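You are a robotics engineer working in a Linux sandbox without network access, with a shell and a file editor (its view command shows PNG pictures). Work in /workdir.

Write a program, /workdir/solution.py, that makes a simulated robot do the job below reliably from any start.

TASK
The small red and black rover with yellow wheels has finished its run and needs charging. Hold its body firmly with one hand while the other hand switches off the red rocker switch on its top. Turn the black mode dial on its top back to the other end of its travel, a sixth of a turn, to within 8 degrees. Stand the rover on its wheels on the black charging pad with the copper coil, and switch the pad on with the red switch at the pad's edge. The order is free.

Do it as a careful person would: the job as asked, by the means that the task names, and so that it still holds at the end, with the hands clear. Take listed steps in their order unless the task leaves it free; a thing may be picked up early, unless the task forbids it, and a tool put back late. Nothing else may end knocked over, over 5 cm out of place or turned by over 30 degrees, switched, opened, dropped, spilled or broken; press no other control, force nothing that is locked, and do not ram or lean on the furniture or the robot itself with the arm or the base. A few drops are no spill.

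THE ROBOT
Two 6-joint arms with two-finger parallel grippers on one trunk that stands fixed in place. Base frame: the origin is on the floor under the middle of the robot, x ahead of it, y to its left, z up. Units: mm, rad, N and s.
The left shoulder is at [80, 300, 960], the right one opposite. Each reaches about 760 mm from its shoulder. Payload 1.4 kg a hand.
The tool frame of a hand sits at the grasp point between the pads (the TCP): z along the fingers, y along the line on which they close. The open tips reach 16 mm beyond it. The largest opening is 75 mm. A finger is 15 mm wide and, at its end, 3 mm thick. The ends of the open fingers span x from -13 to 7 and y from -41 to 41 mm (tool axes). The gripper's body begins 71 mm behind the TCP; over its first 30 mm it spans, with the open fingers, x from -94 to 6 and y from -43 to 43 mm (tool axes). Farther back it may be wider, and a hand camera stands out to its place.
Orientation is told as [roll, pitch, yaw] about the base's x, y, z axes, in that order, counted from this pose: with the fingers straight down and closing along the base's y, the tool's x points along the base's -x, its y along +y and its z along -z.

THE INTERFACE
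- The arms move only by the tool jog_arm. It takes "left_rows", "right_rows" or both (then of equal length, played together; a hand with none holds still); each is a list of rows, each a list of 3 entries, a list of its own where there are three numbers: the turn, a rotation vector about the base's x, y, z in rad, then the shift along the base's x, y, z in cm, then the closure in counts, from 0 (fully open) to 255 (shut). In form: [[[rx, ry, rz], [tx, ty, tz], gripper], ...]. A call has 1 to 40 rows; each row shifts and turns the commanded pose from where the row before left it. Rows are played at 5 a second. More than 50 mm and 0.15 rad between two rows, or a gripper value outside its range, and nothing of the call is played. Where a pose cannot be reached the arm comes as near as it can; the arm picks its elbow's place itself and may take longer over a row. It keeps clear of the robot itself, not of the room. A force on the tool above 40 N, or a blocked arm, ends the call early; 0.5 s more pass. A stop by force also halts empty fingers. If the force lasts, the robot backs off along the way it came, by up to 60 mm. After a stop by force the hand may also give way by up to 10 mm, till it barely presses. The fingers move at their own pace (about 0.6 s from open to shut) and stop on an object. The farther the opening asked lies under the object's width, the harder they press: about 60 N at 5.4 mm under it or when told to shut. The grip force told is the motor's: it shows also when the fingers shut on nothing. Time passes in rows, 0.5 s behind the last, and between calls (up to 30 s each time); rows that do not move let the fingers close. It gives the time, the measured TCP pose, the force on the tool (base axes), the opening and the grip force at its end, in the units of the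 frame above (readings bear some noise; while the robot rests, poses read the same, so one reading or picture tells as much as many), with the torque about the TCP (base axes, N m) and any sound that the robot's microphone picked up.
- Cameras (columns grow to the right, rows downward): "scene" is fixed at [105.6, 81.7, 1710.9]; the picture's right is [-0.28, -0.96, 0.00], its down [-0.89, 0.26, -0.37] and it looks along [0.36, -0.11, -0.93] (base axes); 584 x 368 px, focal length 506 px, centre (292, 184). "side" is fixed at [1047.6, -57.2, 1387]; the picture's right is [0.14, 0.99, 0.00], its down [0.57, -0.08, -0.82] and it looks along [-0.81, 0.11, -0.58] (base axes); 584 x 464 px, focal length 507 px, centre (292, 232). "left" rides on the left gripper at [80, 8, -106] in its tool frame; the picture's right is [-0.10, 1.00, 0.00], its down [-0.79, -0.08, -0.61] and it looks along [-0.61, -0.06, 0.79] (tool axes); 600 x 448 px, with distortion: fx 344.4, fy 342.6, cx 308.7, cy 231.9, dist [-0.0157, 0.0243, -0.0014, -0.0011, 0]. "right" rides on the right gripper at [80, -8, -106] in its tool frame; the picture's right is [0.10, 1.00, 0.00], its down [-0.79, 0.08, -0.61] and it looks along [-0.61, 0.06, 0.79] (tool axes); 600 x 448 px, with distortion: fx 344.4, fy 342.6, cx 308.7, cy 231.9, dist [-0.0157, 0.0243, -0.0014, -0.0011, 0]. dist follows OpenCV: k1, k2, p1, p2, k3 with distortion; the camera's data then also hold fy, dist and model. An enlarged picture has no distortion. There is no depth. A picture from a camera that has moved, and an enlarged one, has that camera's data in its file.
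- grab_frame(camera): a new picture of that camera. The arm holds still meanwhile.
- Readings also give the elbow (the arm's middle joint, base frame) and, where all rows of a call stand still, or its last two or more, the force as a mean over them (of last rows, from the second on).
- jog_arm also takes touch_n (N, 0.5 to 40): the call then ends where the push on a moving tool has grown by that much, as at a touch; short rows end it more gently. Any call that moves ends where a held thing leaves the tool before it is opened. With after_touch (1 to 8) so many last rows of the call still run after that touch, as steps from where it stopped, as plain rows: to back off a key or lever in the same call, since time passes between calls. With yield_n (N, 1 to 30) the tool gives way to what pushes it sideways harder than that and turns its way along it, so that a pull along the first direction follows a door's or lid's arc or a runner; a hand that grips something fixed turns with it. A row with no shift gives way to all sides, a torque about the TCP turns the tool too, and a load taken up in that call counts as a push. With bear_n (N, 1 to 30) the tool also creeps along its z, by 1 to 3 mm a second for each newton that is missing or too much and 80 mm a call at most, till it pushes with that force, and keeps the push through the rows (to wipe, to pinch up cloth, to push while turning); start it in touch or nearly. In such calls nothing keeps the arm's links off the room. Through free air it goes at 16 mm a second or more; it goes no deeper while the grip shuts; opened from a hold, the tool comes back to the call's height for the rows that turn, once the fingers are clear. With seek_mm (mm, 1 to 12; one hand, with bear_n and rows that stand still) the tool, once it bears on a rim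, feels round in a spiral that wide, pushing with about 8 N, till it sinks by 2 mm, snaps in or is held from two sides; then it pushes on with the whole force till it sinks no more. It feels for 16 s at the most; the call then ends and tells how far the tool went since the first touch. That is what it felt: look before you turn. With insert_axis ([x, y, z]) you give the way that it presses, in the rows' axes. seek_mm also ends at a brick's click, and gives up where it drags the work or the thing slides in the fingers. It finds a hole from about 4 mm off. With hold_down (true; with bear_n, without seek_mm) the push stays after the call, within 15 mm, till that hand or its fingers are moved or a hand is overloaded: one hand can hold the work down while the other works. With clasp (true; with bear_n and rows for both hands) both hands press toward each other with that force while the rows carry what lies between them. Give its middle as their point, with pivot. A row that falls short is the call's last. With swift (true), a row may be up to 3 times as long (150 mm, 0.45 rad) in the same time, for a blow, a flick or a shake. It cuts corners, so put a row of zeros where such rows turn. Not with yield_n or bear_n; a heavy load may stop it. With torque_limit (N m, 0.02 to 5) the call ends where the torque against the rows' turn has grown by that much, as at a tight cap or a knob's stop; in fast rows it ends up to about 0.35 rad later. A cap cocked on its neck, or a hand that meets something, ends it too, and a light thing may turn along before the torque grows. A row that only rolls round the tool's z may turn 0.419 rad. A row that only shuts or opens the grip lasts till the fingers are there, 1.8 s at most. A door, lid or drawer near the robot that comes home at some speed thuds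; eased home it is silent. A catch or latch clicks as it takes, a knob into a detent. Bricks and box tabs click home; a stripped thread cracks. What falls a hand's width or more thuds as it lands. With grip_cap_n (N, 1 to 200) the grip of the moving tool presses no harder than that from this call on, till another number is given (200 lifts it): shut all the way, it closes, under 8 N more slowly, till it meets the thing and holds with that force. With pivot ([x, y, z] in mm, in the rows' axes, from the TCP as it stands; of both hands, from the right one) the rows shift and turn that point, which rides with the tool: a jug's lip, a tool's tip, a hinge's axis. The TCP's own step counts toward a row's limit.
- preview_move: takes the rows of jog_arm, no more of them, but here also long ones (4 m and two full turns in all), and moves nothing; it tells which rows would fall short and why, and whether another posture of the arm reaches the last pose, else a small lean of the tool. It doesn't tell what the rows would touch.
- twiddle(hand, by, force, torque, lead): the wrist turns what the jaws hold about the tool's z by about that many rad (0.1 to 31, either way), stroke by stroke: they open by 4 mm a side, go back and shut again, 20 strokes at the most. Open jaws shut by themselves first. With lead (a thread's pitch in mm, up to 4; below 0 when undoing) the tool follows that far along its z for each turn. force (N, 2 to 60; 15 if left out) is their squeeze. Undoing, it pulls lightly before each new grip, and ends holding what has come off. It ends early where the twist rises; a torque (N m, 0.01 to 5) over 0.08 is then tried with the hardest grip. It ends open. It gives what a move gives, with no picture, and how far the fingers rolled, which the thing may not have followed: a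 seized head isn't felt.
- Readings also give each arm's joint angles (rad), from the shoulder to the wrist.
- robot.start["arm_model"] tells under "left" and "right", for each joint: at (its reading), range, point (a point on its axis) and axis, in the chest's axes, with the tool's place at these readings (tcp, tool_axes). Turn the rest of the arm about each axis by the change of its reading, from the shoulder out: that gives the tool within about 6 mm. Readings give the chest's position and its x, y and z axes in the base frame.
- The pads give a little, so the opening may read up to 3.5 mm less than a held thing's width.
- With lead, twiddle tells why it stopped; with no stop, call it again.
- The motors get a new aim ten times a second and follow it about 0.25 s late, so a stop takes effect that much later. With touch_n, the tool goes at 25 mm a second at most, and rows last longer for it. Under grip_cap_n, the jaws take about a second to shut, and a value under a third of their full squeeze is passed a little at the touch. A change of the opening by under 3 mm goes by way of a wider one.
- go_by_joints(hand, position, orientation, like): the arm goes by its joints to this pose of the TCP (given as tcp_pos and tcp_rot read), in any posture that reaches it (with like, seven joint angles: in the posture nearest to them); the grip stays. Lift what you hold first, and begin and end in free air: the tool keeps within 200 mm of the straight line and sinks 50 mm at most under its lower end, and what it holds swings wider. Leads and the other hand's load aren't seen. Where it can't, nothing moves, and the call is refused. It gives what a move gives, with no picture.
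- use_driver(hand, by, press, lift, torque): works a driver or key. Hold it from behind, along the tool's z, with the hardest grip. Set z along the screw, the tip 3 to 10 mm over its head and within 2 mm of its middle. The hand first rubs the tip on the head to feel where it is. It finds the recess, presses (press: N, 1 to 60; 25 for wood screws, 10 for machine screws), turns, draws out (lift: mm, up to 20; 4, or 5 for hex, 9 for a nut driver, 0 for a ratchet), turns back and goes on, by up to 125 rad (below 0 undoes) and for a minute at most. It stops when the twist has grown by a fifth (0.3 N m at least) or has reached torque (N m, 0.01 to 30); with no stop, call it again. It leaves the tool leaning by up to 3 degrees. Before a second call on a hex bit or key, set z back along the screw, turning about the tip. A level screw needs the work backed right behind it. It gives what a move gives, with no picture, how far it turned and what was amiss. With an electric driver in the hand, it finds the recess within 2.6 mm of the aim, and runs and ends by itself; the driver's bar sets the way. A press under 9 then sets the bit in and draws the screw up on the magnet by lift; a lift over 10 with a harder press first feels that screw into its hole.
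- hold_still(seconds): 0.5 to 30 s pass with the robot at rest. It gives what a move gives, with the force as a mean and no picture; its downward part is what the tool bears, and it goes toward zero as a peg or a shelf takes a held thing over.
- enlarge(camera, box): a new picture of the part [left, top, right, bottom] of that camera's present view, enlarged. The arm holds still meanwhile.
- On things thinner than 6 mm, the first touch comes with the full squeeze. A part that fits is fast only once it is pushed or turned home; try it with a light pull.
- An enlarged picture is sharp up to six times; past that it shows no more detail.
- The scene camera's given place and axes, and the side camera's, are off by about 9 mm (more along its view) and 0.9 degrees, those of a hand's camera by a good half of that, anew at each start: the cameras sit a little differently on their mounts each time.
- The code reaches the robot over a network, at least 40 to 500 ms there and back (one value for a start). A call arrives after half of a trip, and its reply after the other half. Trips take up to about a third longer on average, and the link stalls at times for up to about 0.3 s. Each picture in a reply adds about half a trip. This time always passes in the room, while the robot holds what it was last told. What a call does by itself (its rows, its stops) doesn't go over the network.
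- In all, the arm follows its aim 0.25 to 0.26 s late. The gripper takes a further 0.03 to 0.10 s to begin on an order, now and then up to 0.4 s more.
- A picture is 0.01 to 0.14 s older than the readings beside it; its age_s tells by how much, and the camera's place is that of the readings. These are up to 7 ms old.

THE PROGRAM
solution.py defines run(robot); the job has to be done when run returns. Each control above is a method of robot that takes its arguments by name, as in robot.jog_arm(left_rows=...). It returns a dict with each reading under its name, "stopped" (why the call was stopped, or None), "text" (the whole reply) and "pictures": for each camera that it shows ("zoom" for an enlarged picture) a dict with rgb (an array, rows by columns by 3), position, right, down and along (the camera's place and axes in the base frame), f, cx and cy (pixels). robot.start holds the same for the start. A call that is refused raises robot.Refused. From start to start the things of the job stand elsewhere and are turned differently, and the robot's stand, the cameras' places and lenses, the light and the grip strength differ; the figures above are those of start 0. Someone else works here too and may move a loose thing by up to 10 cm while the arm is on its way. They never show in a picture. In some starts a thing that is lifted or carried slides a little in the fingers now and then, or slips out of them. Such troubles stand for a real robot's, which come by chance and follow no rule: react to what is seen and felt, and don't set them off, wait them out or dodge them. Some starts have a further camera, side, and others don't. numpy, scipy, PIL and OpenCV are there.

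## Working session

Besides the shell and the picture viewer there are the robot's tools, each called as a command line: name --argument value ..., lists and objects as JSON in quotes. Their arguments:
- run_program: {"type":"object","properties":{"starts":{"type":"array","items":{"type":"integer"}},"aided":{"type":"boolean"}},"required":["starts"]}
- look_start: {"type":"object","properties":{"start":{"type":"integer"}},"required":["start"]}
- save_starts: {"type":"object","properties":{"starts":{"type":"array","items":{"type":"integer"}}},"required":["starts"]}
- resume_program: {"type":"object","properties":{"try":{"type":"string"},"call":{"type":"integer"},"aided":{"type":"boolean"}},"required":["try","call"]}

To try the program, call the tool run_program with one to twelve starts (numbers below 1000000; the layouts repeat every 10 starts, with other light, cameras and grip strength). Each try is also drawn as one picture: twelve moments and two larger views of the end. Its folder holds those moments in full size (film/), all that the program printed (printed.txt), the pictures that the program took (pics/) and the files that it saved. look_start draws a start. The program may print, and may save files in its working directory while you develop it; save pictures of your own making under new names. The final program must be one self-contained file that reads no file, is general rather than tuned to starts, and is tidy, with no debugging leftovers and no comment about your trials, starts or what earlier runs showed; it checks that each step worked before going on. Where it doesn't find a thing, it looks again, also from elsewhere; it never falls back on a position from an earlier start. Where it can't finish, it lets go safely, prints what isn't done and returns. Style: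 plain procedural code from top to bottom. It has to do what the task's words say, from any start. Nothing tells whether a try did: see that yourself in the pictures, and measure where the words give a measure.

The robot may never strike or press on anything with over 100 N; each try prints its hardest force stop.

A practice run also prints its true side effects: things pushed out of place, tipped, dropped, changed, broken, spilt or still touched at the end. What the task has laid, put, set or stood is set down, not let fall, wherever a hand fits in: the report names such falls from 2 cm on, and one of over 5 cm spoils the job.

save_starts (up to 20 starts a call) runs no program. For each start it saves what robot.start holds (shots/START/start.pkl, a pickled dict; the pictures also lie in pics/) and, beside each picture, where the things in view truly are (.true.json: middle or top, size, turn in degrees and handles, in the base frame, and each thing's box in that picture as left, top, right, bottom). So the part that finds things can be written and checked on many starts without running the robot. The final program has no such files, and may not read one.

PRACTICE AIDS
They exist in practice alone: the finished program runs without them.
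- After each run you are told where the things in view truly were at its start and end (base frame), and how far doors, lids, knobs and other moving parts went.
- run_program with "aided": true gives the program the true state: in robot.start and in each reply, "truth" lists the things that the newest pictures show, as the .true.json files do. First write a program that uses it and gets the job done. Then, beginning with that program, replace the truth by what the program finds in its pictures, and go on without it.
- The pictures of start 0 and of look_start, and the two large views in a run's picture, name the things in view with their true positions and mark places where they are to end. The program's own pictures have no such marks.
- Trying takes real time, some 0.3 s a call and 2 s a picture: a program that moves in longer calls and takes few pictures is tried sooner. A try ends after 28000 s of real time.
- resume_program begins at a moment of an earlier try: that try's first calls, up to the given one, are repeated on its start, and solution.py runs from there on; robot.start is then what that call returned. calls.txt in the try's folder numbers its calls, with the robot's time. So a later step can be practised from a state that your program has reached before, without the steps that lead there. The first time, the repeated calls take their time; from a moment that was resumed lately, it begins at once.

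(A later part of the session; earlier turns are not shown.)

View /workdir/runs/031_start214/film.png

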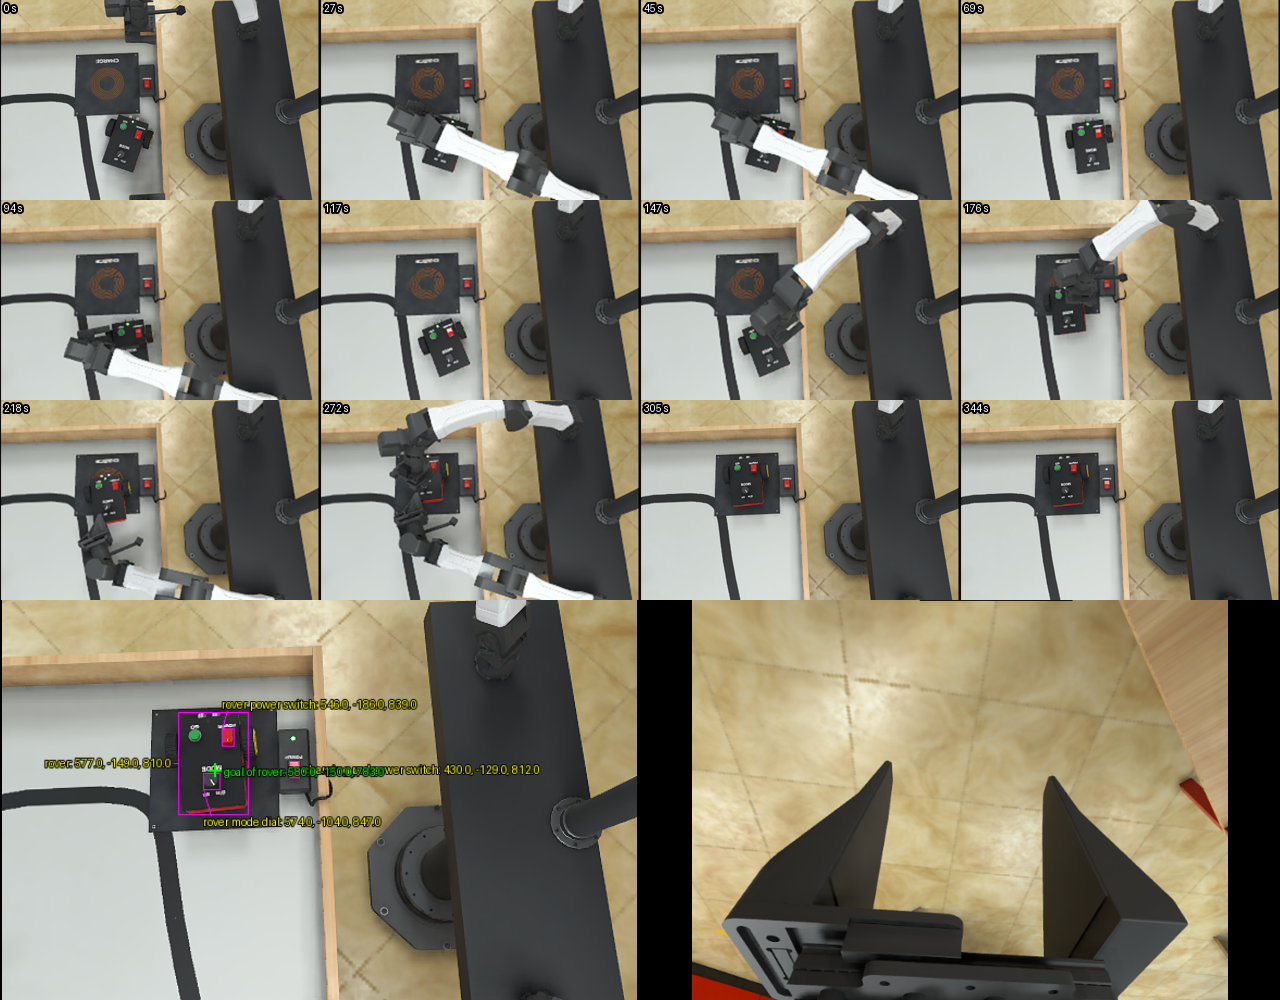

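```bash
cd /workdir && for d in runs/030_* runs/031_*; do echo "== $d $(md5sum < $d/solution.py)"; cat $d/printed.txt; done
```

```text
== runs/030_start206 9a6dce04905ece60100fda50b132b51a  -
The rover is off, its dial is back, and it stands on the pad, which is on.
== runs/030_start207 9a6dce04905ece60100fda50b132b51a  -
The rover is off, its dial is back, and it stands on the pad, which is on.
== runs/030_start208 9a6dce04905ece60100fda50b132b51a  -
The rover is off, its dial is back, and it stands on the pad, which is on.
== runs/030_start209 9a6dce04905ece60100fda50b132b51a  -
A step failed: the rover may have been moved.
The rover is off, its dial is back, and it stands on the pad, which is on.
== runs/030_start210 9a6dce04905ece60100fda50b132b51a  -
The rover is off, its dial is back, and it stands on the pad, which is on.
== runs/031_start211 9a6dce04905ece60100fda50b132b51a  -
The rover is off, its dial is back, and it stands on the pad, which is on.
== runs/031_start212 9a6dce04905ece60100fda50b132b51a  -
The rover is off, its dial is back, and it stands on the pad, which is on.
== runs/031_start213 9a6dce04905ece60100fda50b132b51a  -
The rover is off, its dial is back, and it stands on the pad, which is on.
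== runs/031_start214 9a6dce04905ece60100fda50b132b51a  -
The rover is off, its dial is back, and it stands on the pad, which is on.
== runs/031_start215 9a6dce04905ece60100fda50b132b51a  -
The rover is off, its dial is back, and it stands on the pad, which is on.
```

```bash
cd /workdir && sed -n 400,820p solution.py
```

```text
    peaks = (density > 0.15) & (density == cv2.dilate(density, np.ones((31, 31), np.uint8)))
    return list(np.c_[xs[peaks], ys[peaks]])


# ---------------------------------------------------------------- the arms' kinematics

DOWNWARD = frame(axes=np.diag([-1.0, 1, -1]))
JOINTS = [0, 1, 3, 4, 5, 6]
FULL_OPENING, FULL_SQUEEZE = 75.0, 200.0


def new_hand(robot, side):
    """Everything that is known about one arm."""
    model = robot.start["arm_model"][side]
    chest = frame(robot.start["chest position"], np.transpose(robot.start["chest axes"]))
    tool_axes = Rotation.from_matrix(np.transpose(model["tool_axes"])).as_matrix()
    hand = {"side": side, "sign": 1 if side == "left" else -1, "gape": FULL_OPENING,
            "sag": np.zeros(6), "lead": np.zeros(6), "push": np.zeros(6), "squeeze": FULL_SQUEEZE,
            "clicked": False, "offset": np.zeros(3),
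            "home": np.array(model["at"])[JOINTS], "limits": np.array(model["range"])[JOINTS],
            "pivots": place(chest, model["point"])[JOINTS],
            "axes": unit(np.array(model["axis"])[JOINTS] @ chest[:3, :3].T),
            "home_pose": chest @ frame(model["tcp"], tool_axes)}
    note(hand, robot.start)
    hand["aim"] = hand["pose"]
    return hand


def note(hand, reply):
    """Takes over a hand's readings from a reply."""
    side = hand["side"]
    axes = Rotation.from_euler("xyz", reply[side + "_tcp_rot"]).as_matrix()
    hand["pose"] = frame(reply[side + "_tcp_pos"], axes) @ DOWNWARD
    hand["joints"] = inverse(hand, hand["pose"], np.array(reply[side + "_joint angles"])[JOINTS])[0][0]
    hand["opening"], hand["grip force"] = reply[side + "_grip_width"], reply[side + "_gripper_force"]


def forward(hand, joints):
    """For rows of joint angles: the tool's poses, and the joints' places and axes."""
    link = np.tile(np.eye(4), (len(joints), 1, 1))
    pivots, axes = [], []
    for pivot, axis, angles in zip(hand["pivots"], hand["axes"], (joints - hand["home"]).T):
        pivots.append(link[:, :3, :3] @ pivot + link[:, :3, 3])
        axes.append(link[:, :3, :3] @ axis)
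        step = np.tile(np.eye(4), (len(joints), 1, 1))
        step[:, :3, :3] = Rotation.from_rotvec(angles[:, None] * axis).as_matrix()
        step[:, :3, 3] = pivot - step[:, :3, :3] @ pivot
        link = link @ step
    return link @ hand["home_pose"], np.stack(pivots, 1), np.stack(axes, 1)


def joint_steps(hand, joints, poses):
    """The joint steps that bring the tool to the poses (to first order), and how far off it is."""
    tools, pivots, axes = forward(hand, joints)
    miss = np.c_[(poses[:, :3, 3] - tools[:, :3, 3]) / 200,
                 Rotation.from_matrix(poses[:, :3, :3] @ tools[:, :3, :3].transpose(0, 2, 1)).as_rotvec()]
    slope = np.concatenate([np.cross(axes, tools[:, None, :3, 3] - pivots) / 200, axes], 2)
    steps = np.linalg.solve(slope @ slope.transpose(0, 2, 1) + 1e-3 * np.eye(6), slope @ miss[..., None])
    return steps[..., 0], np.linalg.norm(miss, axis=1)


def inverse(hand, poses, near=None):
    """Joint angles for the poses, and how far they stay from the arm's limits (below 0: out of reach)."""
    poses = np.reshape(poses, (-1, 4, 4))
    joints = np.tile(hand["home"] if near is None else near, (len(poses), 1))
    if near is None:
        wrists = poses[:, :3, 3] - 167 * poses[:, :3, 2] - 44 * poses[:, :3, 0] - hand["pivots"][0]
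        joints[:, 0] = np.arctan2(wrists[:, 1], wrists[:, 0]) * hand["axes"][0, 2]
        joints[:, 3] = 0.3
    low, high = hand["limits"].T
    miss, busy = np.ones(len(poses)), np.arange(len(poses))
    for _ in range(25):
        steps, miss[busy] = joint_steps(hand, joints[busy], poses[busy])
        steps *= np.minimum(1, 0.5 / (np.abs(steps).max(1, keepdims=True) + 1e-9))
        joints[busy] = np.clip(joints[busy] + steps, low, high)
        busy = busy[miss[busy] > 3e-4]
        if not len(busy):
            break
    room = np.minimum(joints - low - (0, 0, 0.22, 0, 0.2, 0), high - (0, 0, 0, 0, 0.2, 0) - joints)
    room = (room * (1, 1, 0.6, 1, 1, 1)).min(1)
    return joints, np.where(miss < 2e-3, room, -1)


# ---------------------------------------------------------------- moving the soft arms

FRICTION = np.array([3, 13, 5, 4, 6, 4]) * 1e-3
LEAD_GAIN = np.array([1, 3, 1, 1, 1.5, 1])
STIFFNESS = np.array([80, 80, 80, 10, 10, 10]) * 1e3
JOINT_WEIGHTS = np.array([1, 1, 0.7, 0.5, 0.5, 0.4])


def give(hand, joints):
    """How far the joints give way to the force and torque (N, N mm) that the tool is to exert."""
    tools, pivots, axes = forward(hand, joints[None])
    return np.c_[np.cross(axes[0], tools[0, :3, 3] - pivots[0]), axes[0]] @ hand["push"] / STIFFNESS


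def follow(robot, hand, path, **changes):
    """Plays joint angles, one set a row, aiming ahead of each joint by its sag and its friction.

    The hand's `gape` (the opening asked for) and `push` may be changed along the way."""
    ramps = {name: np.linspace(hand[name], value, len(path) + 1)[1:] for name, value in changes.items()}
    rows = []
    for index, (last, joints) in enumerate(zip([hand["joints"], *path], path)):
        hand.update({name: ramp[index] for name, ramp in ramps.items()})
        hand["lead"] = np.clip(hand["lead"] + LEAD_GAIN * (joints - last), -FRICTION, FRICTION)
        aim = forward(hand, (joints + hand["sag"] + hand["lead"] + give(hand, joints))[None])[0][0]
        shift, rotation = gap(hand["aim"], aim)
        count = int(max(np.linalg.norm(shift) / 45, np.linalg.norm(rotation) / 0.14)) + 1
        closure = round(255 * (1 - hand["gape"] / FULL_OPENING))
        rows += [[(rotation / count).tolist(), (shift / count / 10).tolist(), closure]] * count
        hand["aim"] = aim
    for first in range(0, len(rows), 40):
        reply = robot.jog_arm(**{hand["side"] + "_rows": rows[first:first + 40]}, grip_cap_n=hand["squeeze"])
        note(hand, reply)
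        hand["clicked"] |= "click" in reply["text"]
        if reply["stopped"]:
            hand.update(aim=hand["pose"], sag=np.zeros(6), lead=np.zeros(6), push=np.zeros(6))
            raise Trouble(f"the {hand['side']} arm was {reply['stopped']}")


def line(start, end, pace):
    """Poses from the one after `start` to `end`, at most `pace` mm (or a like turn) apart."""
    shift, rotation = gap(start, end)
    count = int(max(np.linalg.norm(shift), 250 * np.linalg.norm(rotation)) / pace) + 1
    return [nudged(start, shift * share, rotation * share) for share in np.arange(1, count + 1) / count]


def swing(stops):
    """Joint angles, one set a row, that lead straight from each of the stops to the next."""
    return np.vstack([np.linspace(start, end, int(np.abs((end - start) * JOINT_WEIGHTS).max() / 0.05) + 2)[1:]
                      for start, end in zip(stops, stops[1:])])


def glide(robot, hand, targets, pace, **changes):
    """Moves the tool in straight lines through the targets."""
    path = [hand["joints"]]
    for start, end in zip([hand["pose"], *targets], targets):
        for pose in line(start, end, pace):
            path.append(inverse(hand, pose, path[-1])[0][0])
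    follow(robot, hand, path[1:], **changes)


def learn_sag(hand):
    """Takes whatever lag the push and the joints' friction cannot explain for sag."""
    lag = inverse(hand, hand["aim"], hand["joints"])[0][0] - hand["joints"] - give(hand, hand["joints"])
    hand["sag"] = np.clip(np.clip(hand["sag"], lag - FRICTION, lag + FRICTION), -0.15, 0.15)
    hand["lead"] = np.clip(lag - hand["sag"], -FRICTION, FRICTION)


def settle(robot, hand, target, within, tries):
    """Works off the lag of a tool that should be at the target."""
    for _ in range(tries):
        shift, rotation = gap(hand["pose"], target)
        if np.linalg.norm(shift) < within and np.linalg.norm(rotation) < within / 100:
            return
        learn_sag(hand)
        glide(robot, hand, [target], 8)


# ---------------------------------------------------------------- keeping clear

# Balls (x, y, z, radius) in the tool frame that wrap the gripper's body, its motor and its camera.
HAND_BALLS = np.array([(x, y, -80, 12) for x in (-86, -44, -2) for y in (-32, 0, 32)]
                      + [(-44, 0, z, 32) for z in (-110, -135, -160, -180)]
                      + [(-88, 0, -100, 18), (10, 0, -120, 12), (45, 0, -120, 12), (86, 0, -118, 24)])
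# The arena's rim behind and beside the pad, and the pad's switch box, in the pad's frame.
FIXTURES = [((-208, -198, -50), (-190, 1500, 80)), ((-208, -198, -50), (1500, -180, 80)),
            ((-180, -60, 0), (-120, 60, 42))]
ROVER_BOXES = [((-55, -96, 0), (55, 85, 54)), ((-80, -67, 0), (80, -3, 66)), ((-13, 27, 0), (13, 53, 74))]
ROVER_RIM = np.array([(side * x, y, 20) for side in (-1, 1)
                      for x, y in ((20, -96), (55, -85), (80, -67), (80, -35), (80, -3), (55, 40), (55, 85))])
CONE_HEIGHT, CONE_FOOT = 89.0, 43.0


def hand_balls(opening):
    """Balls that wrap the hand. Those of the fingers have no radius."""
    return np.vstack([[(x, side * (opening / 2 + outer), TIP - back, 0) for back, edge, _, outer in FINGER
                       for x in (6, edge / 2, edge) for side in (-1, 1)], HAND_BALLS])


def arm_balls(hand, joints, opening):
    """The centres and radii of balls that wrap an arm at each of the joint settings."""
    tools, pivots, _ = forward(hand, joints)
    own = hand_balls(opening)
    centres = own[:, :3] @ tools[:, :3, :3].transpose(0, 2, 1) + tools[:, None, :3, 3]
    outward = unit(pivots[:, 4] - (tools @ (-44, 0, -167, 1))[:, :3])
    links = [pivots[:, 4] + 8 * outward, pivots[:, 4] + 26 * outward, (pivots[:, 3] + pivots[:, 4]) / 2]
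    links += [pivots[:, 3] + share * (pivots[:, 2] - pivots[:, 3]) for share in (0, 0.25, 0.5, 0.75, 1)]
    return np.concatenate([centres, np.stack(links, 1)], 1), np.r_[own[:, 3], 36, 36, 38, 45, 42, 42, 42, 45]


def box_distance(points, boxes):
    beyond = np.array([np.maximum(np.subtract(low, points), np.subtract(points, high)) for low, high in boxes])
    return (np.linalg.norm(np.maximum(beyond, 0), axis=-1) + np.minimum(beyond.max(-1), 0)).min(0)


def room_distance(world, points):
    """How far points are from the rim, the pad's switch box and the cones."""
    local = place(inv(world["pad"]), points)
    distance = box_distance(local, FIXTURES)
    for cone in world["cones"]:
        width = np.interp(local[..., 2], (8, 16, CONE_HEIGHT), (CONE_FOOT, 25, 10))
        aside, above = np.linalg.norm(local[..., :2] - cone, axis=-1) - width, local[..., 2] - CONE_HEIGHT
        distance = np.minimum(distance, np.where(above > 0, np.hypot(np.maximum(aside, 0), above), aside))
    return distance


def rover_distance(rover, points):
    """How far points are from the rover and from the ground it stands on."""
    local = place(inv(rover), points)
    return np.minimum(box_distance(local, ROVER_BOXES), local[..., 2])


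def rate(hand, world, poses, opening):
    """Scores an array of tool poses by the arm's clearance (mm) and its room in the joints."""
    joints, room = inverse(hand, poses)
    scores = 250 * room - 10
    centres, radii = arm_balls(hand, joints[room > 0], opening)
    scores[room > 0] = np.minimum(scores[room > 0], (room_distance(world, centres) - radii).min(1))
    return scores.reshape(np.shape(poses)[:-2])


def travel(robot, hand, world, target, **changes):
    """Takes the tool to a pose in free air, raising the arm as far as it takes to pass over things."""
    goal, room = inverse(hand, target)
    if room[0] < -0.1:
        raise Trouble(f"the {hand['side']} arm cannot reach where it is needed")
    best = None
    for lifts in sorted(itertools.product((0, 0.1, 0.2, 0.35), repeat=2), key=sum):
        stops = np.array([hand["joints"], hand["joints"], goal[0], goal[0]])
        stops[1:3, 1] -= lifts
        path = swing(stops)
        centres, radii = arm_balls(hand, np.vstack([stops[:1], path]), FULL_OPENING)
        distances = (np.minimum(room_distance(world, centres), rover_distance(world["rover"], centres)) - radii).min(1)
        steps = np.arange(len(distances))
        wanted = np.minimum(60, np.minimum(distances[0] + 4 * steps, distances[-1] + 4 * steps[::-1]) - 4)
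        margin = (distances - wanted).min()
        if best is None or margin > best[0]:
            best = margin, path
        if margin >= 0:
            break
    follow(robot, hand, best[1], **changes)
    learn_sag(hand)


def leaning(hand, point, lean, yaw):
    """The tool's pose at a point, leaning outward from the shoulder by so many degrees."""
    outward = unit((point - hand["pivots"][0]) * (1, 1, 0))
    return nudged(standing(*point, yaw) @ DOWNWARD, (0, 0, 0), np.cross(outward, (0, 0, 1)) * np.radians(lean))


def lookout(hand, world, point, distance):
    """The steepest pose in reach from which the hand's camera has a point in view beyond the fingers."""
    outward = point - hand["pivots"][0]
    bearing = np.degrees(np.arctan2(outward[1], outward[0]))
    eye = frame(distance * np.array([0.5, 0, -0.87]) - (80, 0, -106))
    poses = np.array([leaning(hand, point, lean, bearing) @ eye for lean in range(-15, 56, 5)])
    return poses[np.minimum(rate(hand, world, poses, FULL_OPENING), 30).argmax()]


# ---------------------------------------------------------------- ways to lead the rover by a wheel

WHEEL_RADIUS, WHEEL_BITE, WHEEL_LIFT, TYRE = 32.0, 9.0, 8.0, np.arange(56.5, 78)
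# The rover's places in the pad's frame: before the pad, with only its caster off the pad, and over the coil.
DOCK, THRESHOLD, BERTH = standing(0, 190, 0, 0), standing(-5, 76, PAD_TOP, 4), standing(0, 3, PAD_TOP, 4)


def wheel_grips():
    """Grips across a tyre, each as close to the body as the fingers allow: their poses and scores."""
    edges = np.array([(x, side * y, TIP - back) for back in range(0, 70, 2) for x in (6, -5.8 - 0.93 * back)
                      for y in (WHEEL_RADIUS, 40 + 0.25 * back) for side in (-1, 1)])
    own, grips = hand_balls(FULL_OPENING), []
    for side, yaw, slant, roll in itertools.product((-1, 1), (0, 180), range(-55, 56, 5), range(-30, 31, 10)):
        grip = (frame((0, AXLE_Y, WHEEL_RADIUS)) @ turn("x", roll) @ turn("y", slant) @ turn("z", yaw)
                @ DOWNWARD @ frame((0, 0, WHEEL_BITE - TIP)))
        x, _, z = place(grip, edges).T
        needed = np.select([z < DECK_TOP + 1, z < DECK_TOP + 15], [HALF_WIDTH + 2, 45], -np.inf) - side * x
        grip = nudged(grip, (side * max(TYRE.mean() + 1, needed.max()), 0, 0))
        x, _, z = place(inv(grip), [(side * spot, AXLE_Y, WHEEL_RADIUS) for spot in TYRE]).T
        touching = np.sum((z < TIP - 2) & (x < 6) & (x > -5.8 - 0.93 * (TIP - z)))
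        centres = place(grip, own[:, :3])
        clearance = min((rover_distance(np.eye(4), centres) - own[:, 3])[own[:, 3] > 0].min(), centres[:, 2].min() + 4)
        if touching >= 7 and clearance > 8:
            grips.append((grip, min(3 * touching, 10 + 1.5 * clearance)))
    return [np.array(column) for column in zip(*grips)]


def approach(grip):
    """The poses over a wheel and next to it from which it is taken, with the fingertips well beside the deck."""
    near = grip @ frame((0, 0, -34))
    across = place(near, (0, 0, TIP))[0]
    near = nudged(near, (np.copysign(max(0, 75 - abs(across)), across), 0, 0))
    return np.array([nudged(near @ frame((0, 0, -6)), (0, 0, 25)), near])


def rate_grips(hand, world, grips, spots):
    """Scores each wheel grip (rows) with the rover at each spot in the pad's frame (columns)."""
    rovers = world["pad"] @ np.array(spots)
    overhead = np.array([approach(grip)[0] for grip in grips])
    return np.minimum(rate(hand, world, rovers @ frame((0, 0, WHEEL_LIFT / 2)) @ grips[:, None], 2 * WHEEL_RADIUS),
                      rate(hand, world, rovers @ overhead[:, None], FULL_OPENING))


def plan_lead(hands, worlds, ready):
    """The first stage of the easiest way to lead the rover to the threshold: a hand, its grip, the rover's route.

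    A stage is what one grip can do. The wheels roll onto the pad along a lane square to its edge.
    Each hand is judged in the world as that hand sees it; `ready` is the hand already at the rover."""
    grips, quality = wheel_grips()
    world = worlds[ready["side"]]
    start, lane = inv(world["pad"]) @ world["rover"], [DOCK] + line(DOCK, THRESHOLD, 40)
    spots = [start] + [standing(x, y, 0, yaw) for x in (-70, -45, -20, 10, 50, 100) for y in (190, 240, 290, 350)
                       for yaw in (-15, 0, 20)] + lane
    dock = len(spots) - len(lane)
    on_lane = np.arange(len(spots)) >= dock
    on_lane[0] = np.abs(place(start, [(side * 80, AXLE_Y, 0) for side in (-1, 1)])[:, :2]).max() < PAD_HALF

    scores = np.vstack([np.minimum(rate_grips(hand, worlds[hand["side"]], grips, spots), quality[:, None])
                        for hand in hands])
    sweep = np.array([room_distance(world, place(world["pad"] @ spot, ROVER_RIM)).min() for spot in spots])
    scores[:, 1:] = np.minimum(scores[:, 1:], sweep[1:] + 10)
    by_dock = np.c_[scores[:, :dock], np.minimum.accumulate(scores[:, dock:], axis=1)]
    stages = np.minimum(scores[:, :, None], np.where(on_lane[:, None], scores[:, None], by_dock[:, None]))
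    places = np.array([np.r_[spot[:2, 3], 2 * yaw_of(spot)] for spot in spots])
    lengths = np.linalg.norm(places[:, None] - places, axis=2)
    costs = 2 + (30 / np.maximum(stages, 1)) ** 2 + 0.003 * lengths
    costs[stages < 5] = np.inf
    costs[:, 0, :-1] += 4 * (lengths[0, :-1] < 25)
    costs[:, 0] += 0.6 * np.repeat([hand is not ready for hand in hands], len(grips))[:, None]
    to_go = dijkstra(costs.min(0).T, indices=len(spots) - 1)
    efforts = costs[:, 0, 1:] + to_go[1:]
    if np.isinf(efforts.min()):
        raise Trouble("there is no room to get at the rover")
    choice, end = np.unravel_index(efforts.argmin(), efforts.shape)
    stops = [start, spots[end + 1]] if on_lane[0] or end + 1 <= dock else [start, DOCK, spots[end + 1]]
    route = [start] + [pose for here, there in zip(stops, stops[1:]) for pose in line(here, there, 20)]
    return hands[choice // len(grips)], grips[choice % len(grips)], [inv(start) @ pose for pose in route]


# ---------------------------------------------------------------- ways to hold the rover and to work its controls

CASTER = np.array([0.0, 63, 0])
GRIP_DEPTH, ENTRY_HEIGHT, ENTRY_PITCH, HELD_PITCH = 32.0, 6.5, 20.0, 11.0
TIPPED = frame((0, AXLE_Y, WHEEL_RADIUS)) @ turn("x", HELD_PITCH) @ frame((0, -AXLE_Y, -WHEEL_RADIUS))


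def pinch(slant):
    """The hand's poses in the rover's frame for a grip on the body's rear edge, beside the caster.

    They are: on the lookout, behind the edge, round it, and holding it. The open hand points down
    to lay its lower finger along the ground; shutting it raises the rover's rear a little."""
    ahead = (GRIP_DEPTH - HALF_LENGTH + CASTER[1] + 31 * np.sin(np.radians(slant))) / np.cos(np.radians(slant))
    tips = (frame(CASTER) @ turn("z", slant) @ frame((31, -ahead, (BELLY + DECK_TOP) / 2))
            @ turn("x", 90) @ turn("z", 180))
    heading, inside = tips[:3, 2], tips @ turn("x", -ENTRY_PITCH)
    lower_tip = place(inside, (0, -np.sign(inside[2, 1]) * FULL_OPENING / 2, 0))
    inside = nudged(inside, np.r_[tips[:2, 3], ENTRY_HEIGHT] - lower_tip) @ frame((0, 0, -TIP))
    return np.array([nudged(inside, (0, 0, 85) - 65 * heading + 45 * tips[:3, 0]), nudged(inside, -52 * heading),
                     inside, TIPPED @ tips @ frame((0, 0, -TIP))])


def wheeling(world):
    """The move, in the rover's frame, that wheels it along an arc till it is abreast of its berth."""
    offset = inv(world["pad"] @ BERTH) @ world["rover"]
    bend = turn("z", -yaw_of(offset) / 2)
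    rise = PAD_TOP if offset[1, 3] > 50 else 0
    return frame((0, AXLE_Y, rise)) @ bend @ frame((0, -offset[1, 3], 0)) @ bend @ frame((0, -AXLE_Y, 0))


def plan_pinch(hand, world):
    """The best pinch on the rover, both where it stands and in its berth."""
    pinches = np.array([pinch(slant) for slant in range(0, 31, 3)])
    scores = rate(hand, world, world["rover"] @ np.hstack([pinches, wheeling(world) @ pinches]), FULL_OPENING).min(1)
    values = np.minimum(scores, 45) - 0.5 * np.arange(len(scores))
    if scores.max() < 5:
        raise Trouble("there is no room to hold the rover")
    return pinches[values.argmax()]


def from_above(hand, tip, yaw):
    """The pose that puts the fingertips at `tip`, leaning outward as far as the reach needs."""
    lean = np.clip(0.21 * (np.linalg.norm((tip - hand["pivots"][0])[:2]) - 410), 0, 50)
    return leaning(hand, tip, lean, yaw) @ frame((0, 0, -TIP))


def dial_grip(heading, tilt):
    """A grip across the dial, in the rover's frame, tilted about the line on which the fingers close."""
    tips = frame(DIAL) @ turn("z", heading) @ frame((2, 0, 4 + 6 * np.sin(np.radians(tilt)))) @ turn("y", -tilt)
    return tips @ DOWNWARD @ frame((0, 0, -TIP))


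def plan_dial(hand, world, sweep):
    """The grips on the way through a turn of the dial, as upright as the reach allows."""
    arcs = np.array([[dial_grip(middle + share * sweep, tilt) for share in np.linspace(-0.5, 0.5, 9)]
                     for tilt in range(10, 46, 5) for middle in (20, 30, 10, 40, 0)])
    scores = rate(hand, world, world["rover"] @ frame((0, 0, 15)) @ arcs, 44).min(1)
    return arcs[np.minimum(scores, 50).argmax()]


# ---------------------------------------------------------------- finding the things

WORKSPACE = standing(540, 60, 780, 0)
RIM_PARTS = [block(*np.transpose(box), MAT) for box in FIXTURES[:2]]


def picture(robot, camera):
    return as_view(robot.grab_frame(camera=camera)["pictures"][camera])


def hand_picture(robot, hand):
    """A view from a hand that has come to rest, placed in the frame of that hand's readings."""
    for _ in range(5):
        before = hand["pose"]
        note(hand, robot.hold_still(seconds=0.5))
        shift, rotation = gap(before, hand["pose"])
        if np.linalg.norm(shift) < 0.5 and np.linalg.norm(rotation) < 0.004:
            break
    return dict(picture(robot, hand["side"]), pose=hand["pose"] @ hand["eye"],
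                screens=[(gripper(hand["opening"], 3), hand["pose"])])
```

```bash
cd /workdir && sed -n 820,1215p solution.py
```

```text
def close_up(robot, camera, view, point, radius):
    """An enlarged view of what lies within `radius` of a point."""
    size = np.array(view["image"].shape[1::-1])
    half = np.minimum(radius * view["f"] / np.linalg.norm(point - view["pose"][:3, 3]), size / 2)
    middle = np.clip(to_pixels(view, point), half, size - half)
    reply = robot.enlarge(camera=camera, box=np.r_[middle - half, middle + half].astype(int).tolist())
    return as_view(reply["pictures"]["zoom"])


def overviews(robot, hands):
    """Views of the arena, one by one: from each fixed camera, by its name, then from each hand held high."""
    for camera in ("scene", "side"):
        if camera in robot.start["pictures"]:
            yield camera, picture(robot, camera)
    for hand in reversed(hands):
        resting, aloft = hand["joints"], leaning(hand, (320, 165 * hand["sign"], 1090), 21, 0)
        follow(robot, hand, swing([resting, inverse(hand, aloft)[0][0]]))
        view = hand_picture(robot, hand)
        follow(robot, hand, swing([hand["joints"], resting]))
        yield None, view


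def find_in_room(robot, camera, view, parts, expected, level, radius, **setting):
    """Finds a thing anywhere in an overview. Gives its pose, or None."""
    guesses = [pose for _, pose in search(view, parts, WORKSPACE, level, 450, range(0, 360, 6), 4.0)]
    for guess in guesses[:1] + expected + guesses[1:]:
        zoom = close_up(robot, camera, view, place(guess, (0, 0, level)), radius) if camera else view
        pose, share = fit(dict(zoom, **setting), parts, guess, (25, 2))
        if share > 0.5:
            return pose
    return None


def survey(robot, hands, world):
    """Finds the pad, the rover and the cones."""
    expected, pad = {name: [world[name]] if name in world else [] for name in ("pad", "rover")}, None
    for camera, view in overviews(robot, hands):
        screens = view["screens"] + [(ROVER_PARTS, pose) for pose in expected["rover"]]
        found = find_in_room(robot, camera, view, PAD_PARTS, expected["pad"], PAD_MIDDLE, 210, screens=screens)
        pad = pad if found is None else found
        if pad is None:
            continue
        rover = find_in_room(robot, camera, view, ROVER_PARTS, expected["rover"], DECK_TOP, 125, pad=pad)
        if rover is not None:
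            offset = inv(pad) @ rover
            world["pad"] = standing(*pad[:3, 3], yaw_of(pad))
            world["rover"] = world["pad"] @ standing(*offset[:2, 3], 0, yaw_of(offset))
            world["cones"] = find_cones(view, pad)
            for name in ("side", "left"):
                if not world["cones"] and name in robot.start["pictures"]:
                    world["cones"] = find_cones(as_view(robot.start["pictures"][name]), pad)
            return
    raise Trouble("the rover or the pad is not in sight")


def park(robot, hand, world):
    """Opens the hand and takes it up and aside, out of the fixed cameras' view."""
    target = standing(300, 560 * hand["sign"], 960, 45 * hand["sign"]) @ DOWNWARD
    if np.linalg.norm(gap(hand["pose"], target)[0]) < 30:
        return
    if "rover" in world:
        travel(robot, hand, world, target, gape=FULL_OPENING)
    else:
        glide(robot, hand, [nudged(hand["pose"], (0, 0, max(0, 960 - hand["pose"][2, 3]))), target], 30)


def calibrate(robot, hand):
    """Finds where a parked hand's camera sits, by the dark fingers that it sees against several backgrounds."""
    lightest, best = as_view(robot.start["pictures"][hand["side"]])["image"], 0.5
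    for _ in range(4):
        view = picture(robot, hand["side"])
        lightest = np.maximum(lightest, view["image"])
        tool, share = find_fingers(dict(view, image=lightest), hand["pose"], hand["opening"])
        if share > best:
            hand["eye"], best = inv(tool) @ view["pose"], share
        if share > 0.8:
            return
        glide(robot, hand, [nudged(hand["pose"], (40, -70 * hand["sign"], 10), (0, 0, -0.3 * hand["sign"]))], 25)
    if "eye" not in hand:
        raise Trouble(f"the {hand['side']} camera does not show its fingers")


def shifted(world, name, pose, view):
    """The world moved as a whole, so that the named thing comes to the pose that it has in a view."""
    move = pose @ inv(world[name])
    return dict(world, pad=move @ world["pad"], rover=move @ world["rover"], view=view)


def hand_view(robot, hand, world, name):
    """A view of the rover or the pad from a hand, with what may hide them."""
    view = hand_picture(robot, hand)
    view["screens"].append((RIM_PARTS, world["pad"]))
    if name == "pad":
        view["screens"].append((ROVER_PARTS, world["rover"]))
    else:
        view["pad"] = world["pad"]
    if "holder" in world:
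        view["screens"].append((gripper(DECK_TOP - BELLY, 4), world["rover"] @ world["holder"]))
    return view


def look(robot, hand, world, name):
    """Finds the rover or the pad with a hand's camera. Gives the world in the frame of that hand's readings."""
    view, guess = hand_view(robot, hand, world, name), world[name]
    parts, level = (PAD_PARTS, PAD_MIDDLE) if name == "pad" else (ROVER_PARTS, DECK_TOP)
    starts = [guess] + [pose for _, pose in search(view, parts, guess, level, 60, range(-12, 13, 4))]
    fits = [fit(view, parts, start, (20, 6), 10) for start in starts]
    pose, share = max(fits, key=lambda item: item[1])
    shift, rotation = gap(guess, pose)
    if share < 0.4 or np.linalg.norm(shift[:2]) > 75 or np.linalg.norm(rotation) > 0.25:
        raise Trouble(f"the {name} is not where it was seen before")
    return shifted(world, name, pose, view)


def look_again(robot, hand, world, name):
    """Refines the place of the rover or the pad from near by."""
    view, parts = hand_view(robot, hand, world, name), PAD_PARTS if name == "pad" else ROVER_PARTS
    pose, share = fit(view, parts, world[name], (4, 1.5), 6)
    if share < 0.36:
        raise Trouble(f"the {name} is not where it was seen before")
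    return shifted(world, name, pose, view)


def check_unmoved(hand, world, local):
    """Each hand finds the rover off its surveyed place by a steady error of its own.

    Any other offset calls for a new survey: either the rover has been moved, or the offset will repeat."""
    shift, rotation = gap(world["rover"], local["rover"])
    known, hand["offset"] = hand["offset"], np.r_[shift[:2], 170 * rotation[2]]
    if np.linalg.norm(hand["offset"] - known) > 25:
        raise Trouble("the rover may have been moved")


def look_over(robot, hand, world, name, point):
    """Takes a hand to where its camera sees a point of the rover or the pad from above, and looks."""
    travel(robot, hand, world, lookout(hand, world, place(world[name], point), 270))
    return look(robot, hand, world, name)


# ---------------------------------------------------------------- the steps of the job

STAND_ON_PAD, SWITCH_OFF = "standing the rover on the pad", "switching the rover off"
TURN_DIAL, SWITCH_ON = "turning the dial back", "switching the pad on"
ROUNDS = 20
DECK = (0, 0, DECK_TOP)
BODY = DECK_TOP - BELLY
DIAL_STOP, OVERTURN = 30.0, 6.0
NO_PUSH = np.zeros(6)


def upward(newtons):
    return np.array([0, 0, newtons, 0, 0, 0.0])


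def set_gape(robot, hand, gape, rows=4):
    """Changes the opening where the hand stands."""
    hand["gape"] = gape
    follow(robot, hand, [hand["joints"]] * rows)


def go(robot, hand, targets, pace, within=2.0, **changes):
    """Moves the tool through free air and brings it to rest at the last target."""
    glide(robot, hand, targets, pace, **changes)
    settle(robot, hand, targets[-1], within, 4)


def enter(robot, hand, target, within):
    """Moves the open fingers round a thing, without forcing them."""
    glide(robot, hand, [target], 6)
    settle(robot, hand, target, within, 2)
    if np.linalg.norm(gap(hand["pose"], target)[0]) > 8:
        raise Trouble(f"something is in the way of the {hand['side']} fingers")


def withdraw(robot, hand, target, pace, **changes):
    """Takes the fingers off a thing. A move that is stopped is taken up again, so that they do come clear."""
    for _ in range(3):
        try:
            glide(robot, hand, [target], pace, push=NO_PUSH, **changes)
            return
        except Trouble as trouble:
            print(f"While letting go, {trouble}.")


def haul(robot, hand, targets):
    """Moves a hand that drags the rover, aiming beyond the last target by as much as it falls short."""
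    glide(robot, hand, targets, 8)
    beyond = np.zeros(3)
    for _ in range(3):
        miss = gap(hand["pose"], targets[-1])[0]
        if np.linalg.norm(miss) < 4:
            break
        beyond = np.clip(beyond + miss, -25, 25)
        glide(robot, hand, [nudged(targets[-1], beyond)], 4)


def choose_lead(robot, hands, world):
    """Looks at the rover with the hand that is to lead it. Gives that hand, its grip, the route and its world."""
    worlds = {hand["side"]: world for hand in hands}
    looker = min(hands, key=lambda hand: np.linalg.norm(hand["pivots"][0] - world["rover"][:3, 3]))
    for _ in range(3):
        worlds[looker["side"]] = look_over(robot, looker, world, "rover", DECK)
        check_unmoved(looker, world, worlds[looker["side"]])
        hand, grip, route = plan_lead(hands, worlds, looker)
        if hand is looker:
            return hand, grip, route, worlds[hand["side"]]
        park(robot, looker, world)
        looker = hand
    raise Trouble("neither hand gets at the rover")


def lead_rover(robot, hands, world):
    """Takes a wheel and rolls the rover toward the pad, as far as that grip allows."""
    hand, grip, route, local = choose_lead(robot, hands, world)
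    travel(robot, hand, local, local["rover"] @ approach(grip)[0])
    seen = look_again(robot, hand, local, "rover")["rover"]
    level = frame(seen[:3, 3], world["rover"][:3, :3])
    try:
        go(robot, hand, [seen @ approach(grip)[1]], 8, 2.5)
        enter(robot, hand, seen @ grip, 2.5)
        set_gape(robot, hand, 2 * WHEEL_RADIUS - 8)
        if not 2 * WHEEL_RADIUS - 6 < hand["opening"] < 2 * WHEEL_RADIUS + 3:
            raise Trouble("the fingers missed the wheel")
        held = inv(level) @ hand["pose"]
        lifted = [level @ pose @ frame((0, 0, WHEEL_LIFT)) @ held for pose in route]
        glide(robot, hand, lifted[:1], 3, push=upward(2.5))
        for first in range(1, len(route), 5):
            haul(robot, hand, lifted[first:first + 5])
            world["rover"] = world["rover"] @ inv(route[first - 1]) @ route[first:first + 5][-1]
            if hand["opening"] < 2 * WHEEL_RADIUS - 6:
                raise Trouble("the wheel slipped from the fingers")
        glide(robot, hand, [nudged(hand["pose"], (0, 0, -WHEEL_LIFT - 2))], 3, push=NO_PUSH)
    finally:
        set_gape(robot, hand, FULL_OPENING)
        for pose in hand["pose"] @ inv(grip) @ approach(grip)[::-1]:
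            withdraw(robot, hand, pose, 8)


def press(robot, hand, over):
    """Presses on the spot under `over` with the shut fingertips, harder and harder. Tells whether it clicked."""
    hand["clicked"] = False
    try:
        go(robot, hand, [nudged(over, (0, 0, 8))], 8, 1.5)
        for newtons in (2, 5, 8, 12):
            glide(robot, hand, [nudged(over, (0, 0, -2))], 3, push=upward(-newtons))
            if hand["clicked"]:
                break
    finally:
        withdraw(robot, hand, nudged(hand["pose"], (0, 0, 10)), 3)
        withdraw(robot, hand, nudged(over, (0, 0, 40)), 10)
    return hand["clicked"]


def set_rocker(robot, hand, local, name, on, holder=None):
    """Switches the rover or the pad on or off, and checks it by its lamp. Gives the world as last seen."""
    switch, lamp = (PAD_SWITCH, PAD_LAMP) if name == "pad" else (ROVER_SWITCH, ROVER_LAMP)
    spot = switch + (0, 9 if on else -9, 10)
    over = lambda: from_above(hand, place(local[name], spot), yaw_of(local[name]))
    go(robot, hand, [nudged(over(), (0, 0, 40))], 15, 4, gape=0)
    local = look_again(robot, hand, local, name)
    for attempt in range(3):
        if holder:
            check_hold(robot, holder)
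        clicked = press(robot, hand, over())
        local = look_again(robot, hand, local, name)
        if lamp_lit(local["view"], local[name], lamp) == on and (clicked or attempt):
            return local
    raise Trouble(f"the {name}'s switch does not give way")


def turn_dial(robot, hand, rover, arc):
    """Takes the dial in a grip so light that it slips at the dial's stop, and turns it."""
    try:
        go(robot, hand, [rover @ frame((0, 0, 20)) @ arc[0]], 8)
        enter(robot, hand, rover @ arc[0], 1.5)
        hand["squeeze"] = 10
        set_gape(robot, hand, 2 * DIAL_RADIUS - 8, 7)
        if abs(hand["opening"] - 2 * DIAL_RADIUS) < 4:
            glide(robot, hand, list(rover @ arc[1:]), 14)
    finally:
        hand["squeeze"] = FULL_SQUEEZE
        set_gape(robot, hand, 44)
        withdraw(robot, hand, nudged(hand["pose"], 40 * rover[:3, 2]), 8)


def set_dial(robot, hand, local, notes):
    """Turns the dial till its bar points to the end at which it did not stand at first."""
    sweep = 2 * DIAL_STOP + OVERTURN
    for _ in range(7):
        arc = plan_dial(hand, local, sweep)
        go(robot, hand, [local["rover"] @ frame((0, 0, 45)) @ arc[0]], 10, 4, gape=44)
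        local = look_again(robot, hand, local, "rover")
        angle = dial_angle(local["view"], local["rover"])
        miss = notes.setdefault("dial's goal", -np.copysign(DIAL_STOP, angle)) - angle
        if abs(miss) < 5:
            return
        needed = miss + np.copysign(OVERTURN, miss)
        if abs(needed - sweep) < 4:
            turn_dial(robot, hand, local["rover"], arc)
        else:
            sweep = needed
    raise Trouble("the dial does not turn to its end")


def check_hold(robot, hand):
    """Makes sure that the hand has the rover's body firmly between its fingers."""
    set_gape(robot, hand, BODY - 9)
    if abs(hand["opening"] - BODY) > 5 or hand["grip force"] < 20:
        raise Trouble("the fingers do not hold the rover's body")


def work_controls(robot, hands, world, todo, notes):
    """Switches the held rover off and turns its dial back, with the right hand."""
    left, right = hands
    try:
        local = look_over(robot, right, world, "rover", DECK)
        if SWITCH_OFF in todo:
            local = set_rocker(robot, right, local, "rover", False, left)
            todo.remove(SWITCH_OFF)
        set_dial(robot, right, local, notes)
        todo.remove(TURN_DIAL)
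    finally:
        park(robot, right, world)


def hold_and_set(robot, hands, world, todo, notes):
    """Takes the rover's body with the left hand, wheels it into its berth with the caster lifted,
    and holds it there while the right hand works its switch and its dial."""
    left = hands[0]
    travel(robot, left, world, world["rover"] @ plan_pinch(left, world)[0])
    local = look(robot, left, world, "rover")
    check_unmoved(left, world, local)
    above, behind, inside, holding = plan_pinch(left, local)
    go(robot, left, [nudged(local["rover"] @ behind, (0, 0, 25))], 10, 3)
    rover, move = look_again(robot, left, local, "rover")["rover"], wheeling(world)
    try:
        go(robot, left, [rover @ behind], 6)
        enter(robot, left, rover @ inside, 2)
        glide(robot, left, [rover @ holding], 4, gape=BODY + 2, push=upward(1.5))
        check_hold(robot, left)
        level = frame(rover[:3, 3], world["rover"][:3, :3])
        rover, world["rover"] = level @ move @ inv(level) @ rover, world["rover"] @ move
        haul(robot, left, [rover @ holding])
        if TURN_DIAL in todo:
            held = dict(world, rover=world["rover"] @ TIPPED, holder=inv(TIPPED) @ holding)
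            work_controls(robot, hands, held, todo, notes)
    finally:
        set_gape(robot, left, max(left["gape"], BODY + 3), 2)
        withdraw(robot, left, rover @ inside, 4, gape=FULL_OPENING)
        withdraw(robot, left, rover @ behind, 8)
        withdraw(robot, left, rover @ above, 8)


def in_berth(world):
    offset = inv(world["pad"] @ BERTH) @ world["rover"]
    return np.linalg.norm(offset[:2, 3]) < 22 and abs(yaw_of(offset)) < 20


def in_lane(world):
    """Whether the rover stands so that it can be wheeled into its berth."""
    offset = inv(world["pad"] @ BERTH) @ world["rover"]
    return abs((offset @ wheeling(world))[0, 3]) < 16 and -40 < offset[1, 3] < 100 and abs(yaw_of(offset)) < 15


def run(robot):
    hands = [new_hand(robot, side) for side in ("left", "right")]
    world, notes, todo = {}, {}, {STAND_ON_PAD, SWITCH_OFF, TURN_DIAL, SWITCH_ON}
    for number in range(ROUNDS + 1):
        try:
            for hand in hands:
                if "eye" not in hand:
                    park(robot, hand, world)
                    calibrate(robot, hand)
                park(robot, hand, world)
            todo.add(STAND_ON_PAD)
            survey(robot, hands, world)
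            if in_berth(world):
                todo.remove(STAND_ON_PAD)
            if not todo or number == ROUNDS:
                break
            if SWITCH_ON in todo and STAND_ON_PAD not in todo:
                local = look_over(robot, hands[1], world, "pad", PAD_SWITCH)
                set_rocker(robot, hands[1], local, "pad", True)
                todo.remove(SWITCH_ON)
            elif in_lane(world):
                hold_and_set(robot, hands, world, todo, notes)
            else:
                lead_rover(robot, hands, world)
        except (Trouble, robot.Refused) as trouble:
            print(f"A step failed: {trouble}.")
    if todo:
        print("Not done: " + ", ".join(sorted(todo)) + ".")
    else:
        print("The rover is off, its dial is back, and it stands on the pad, which is on.")
```

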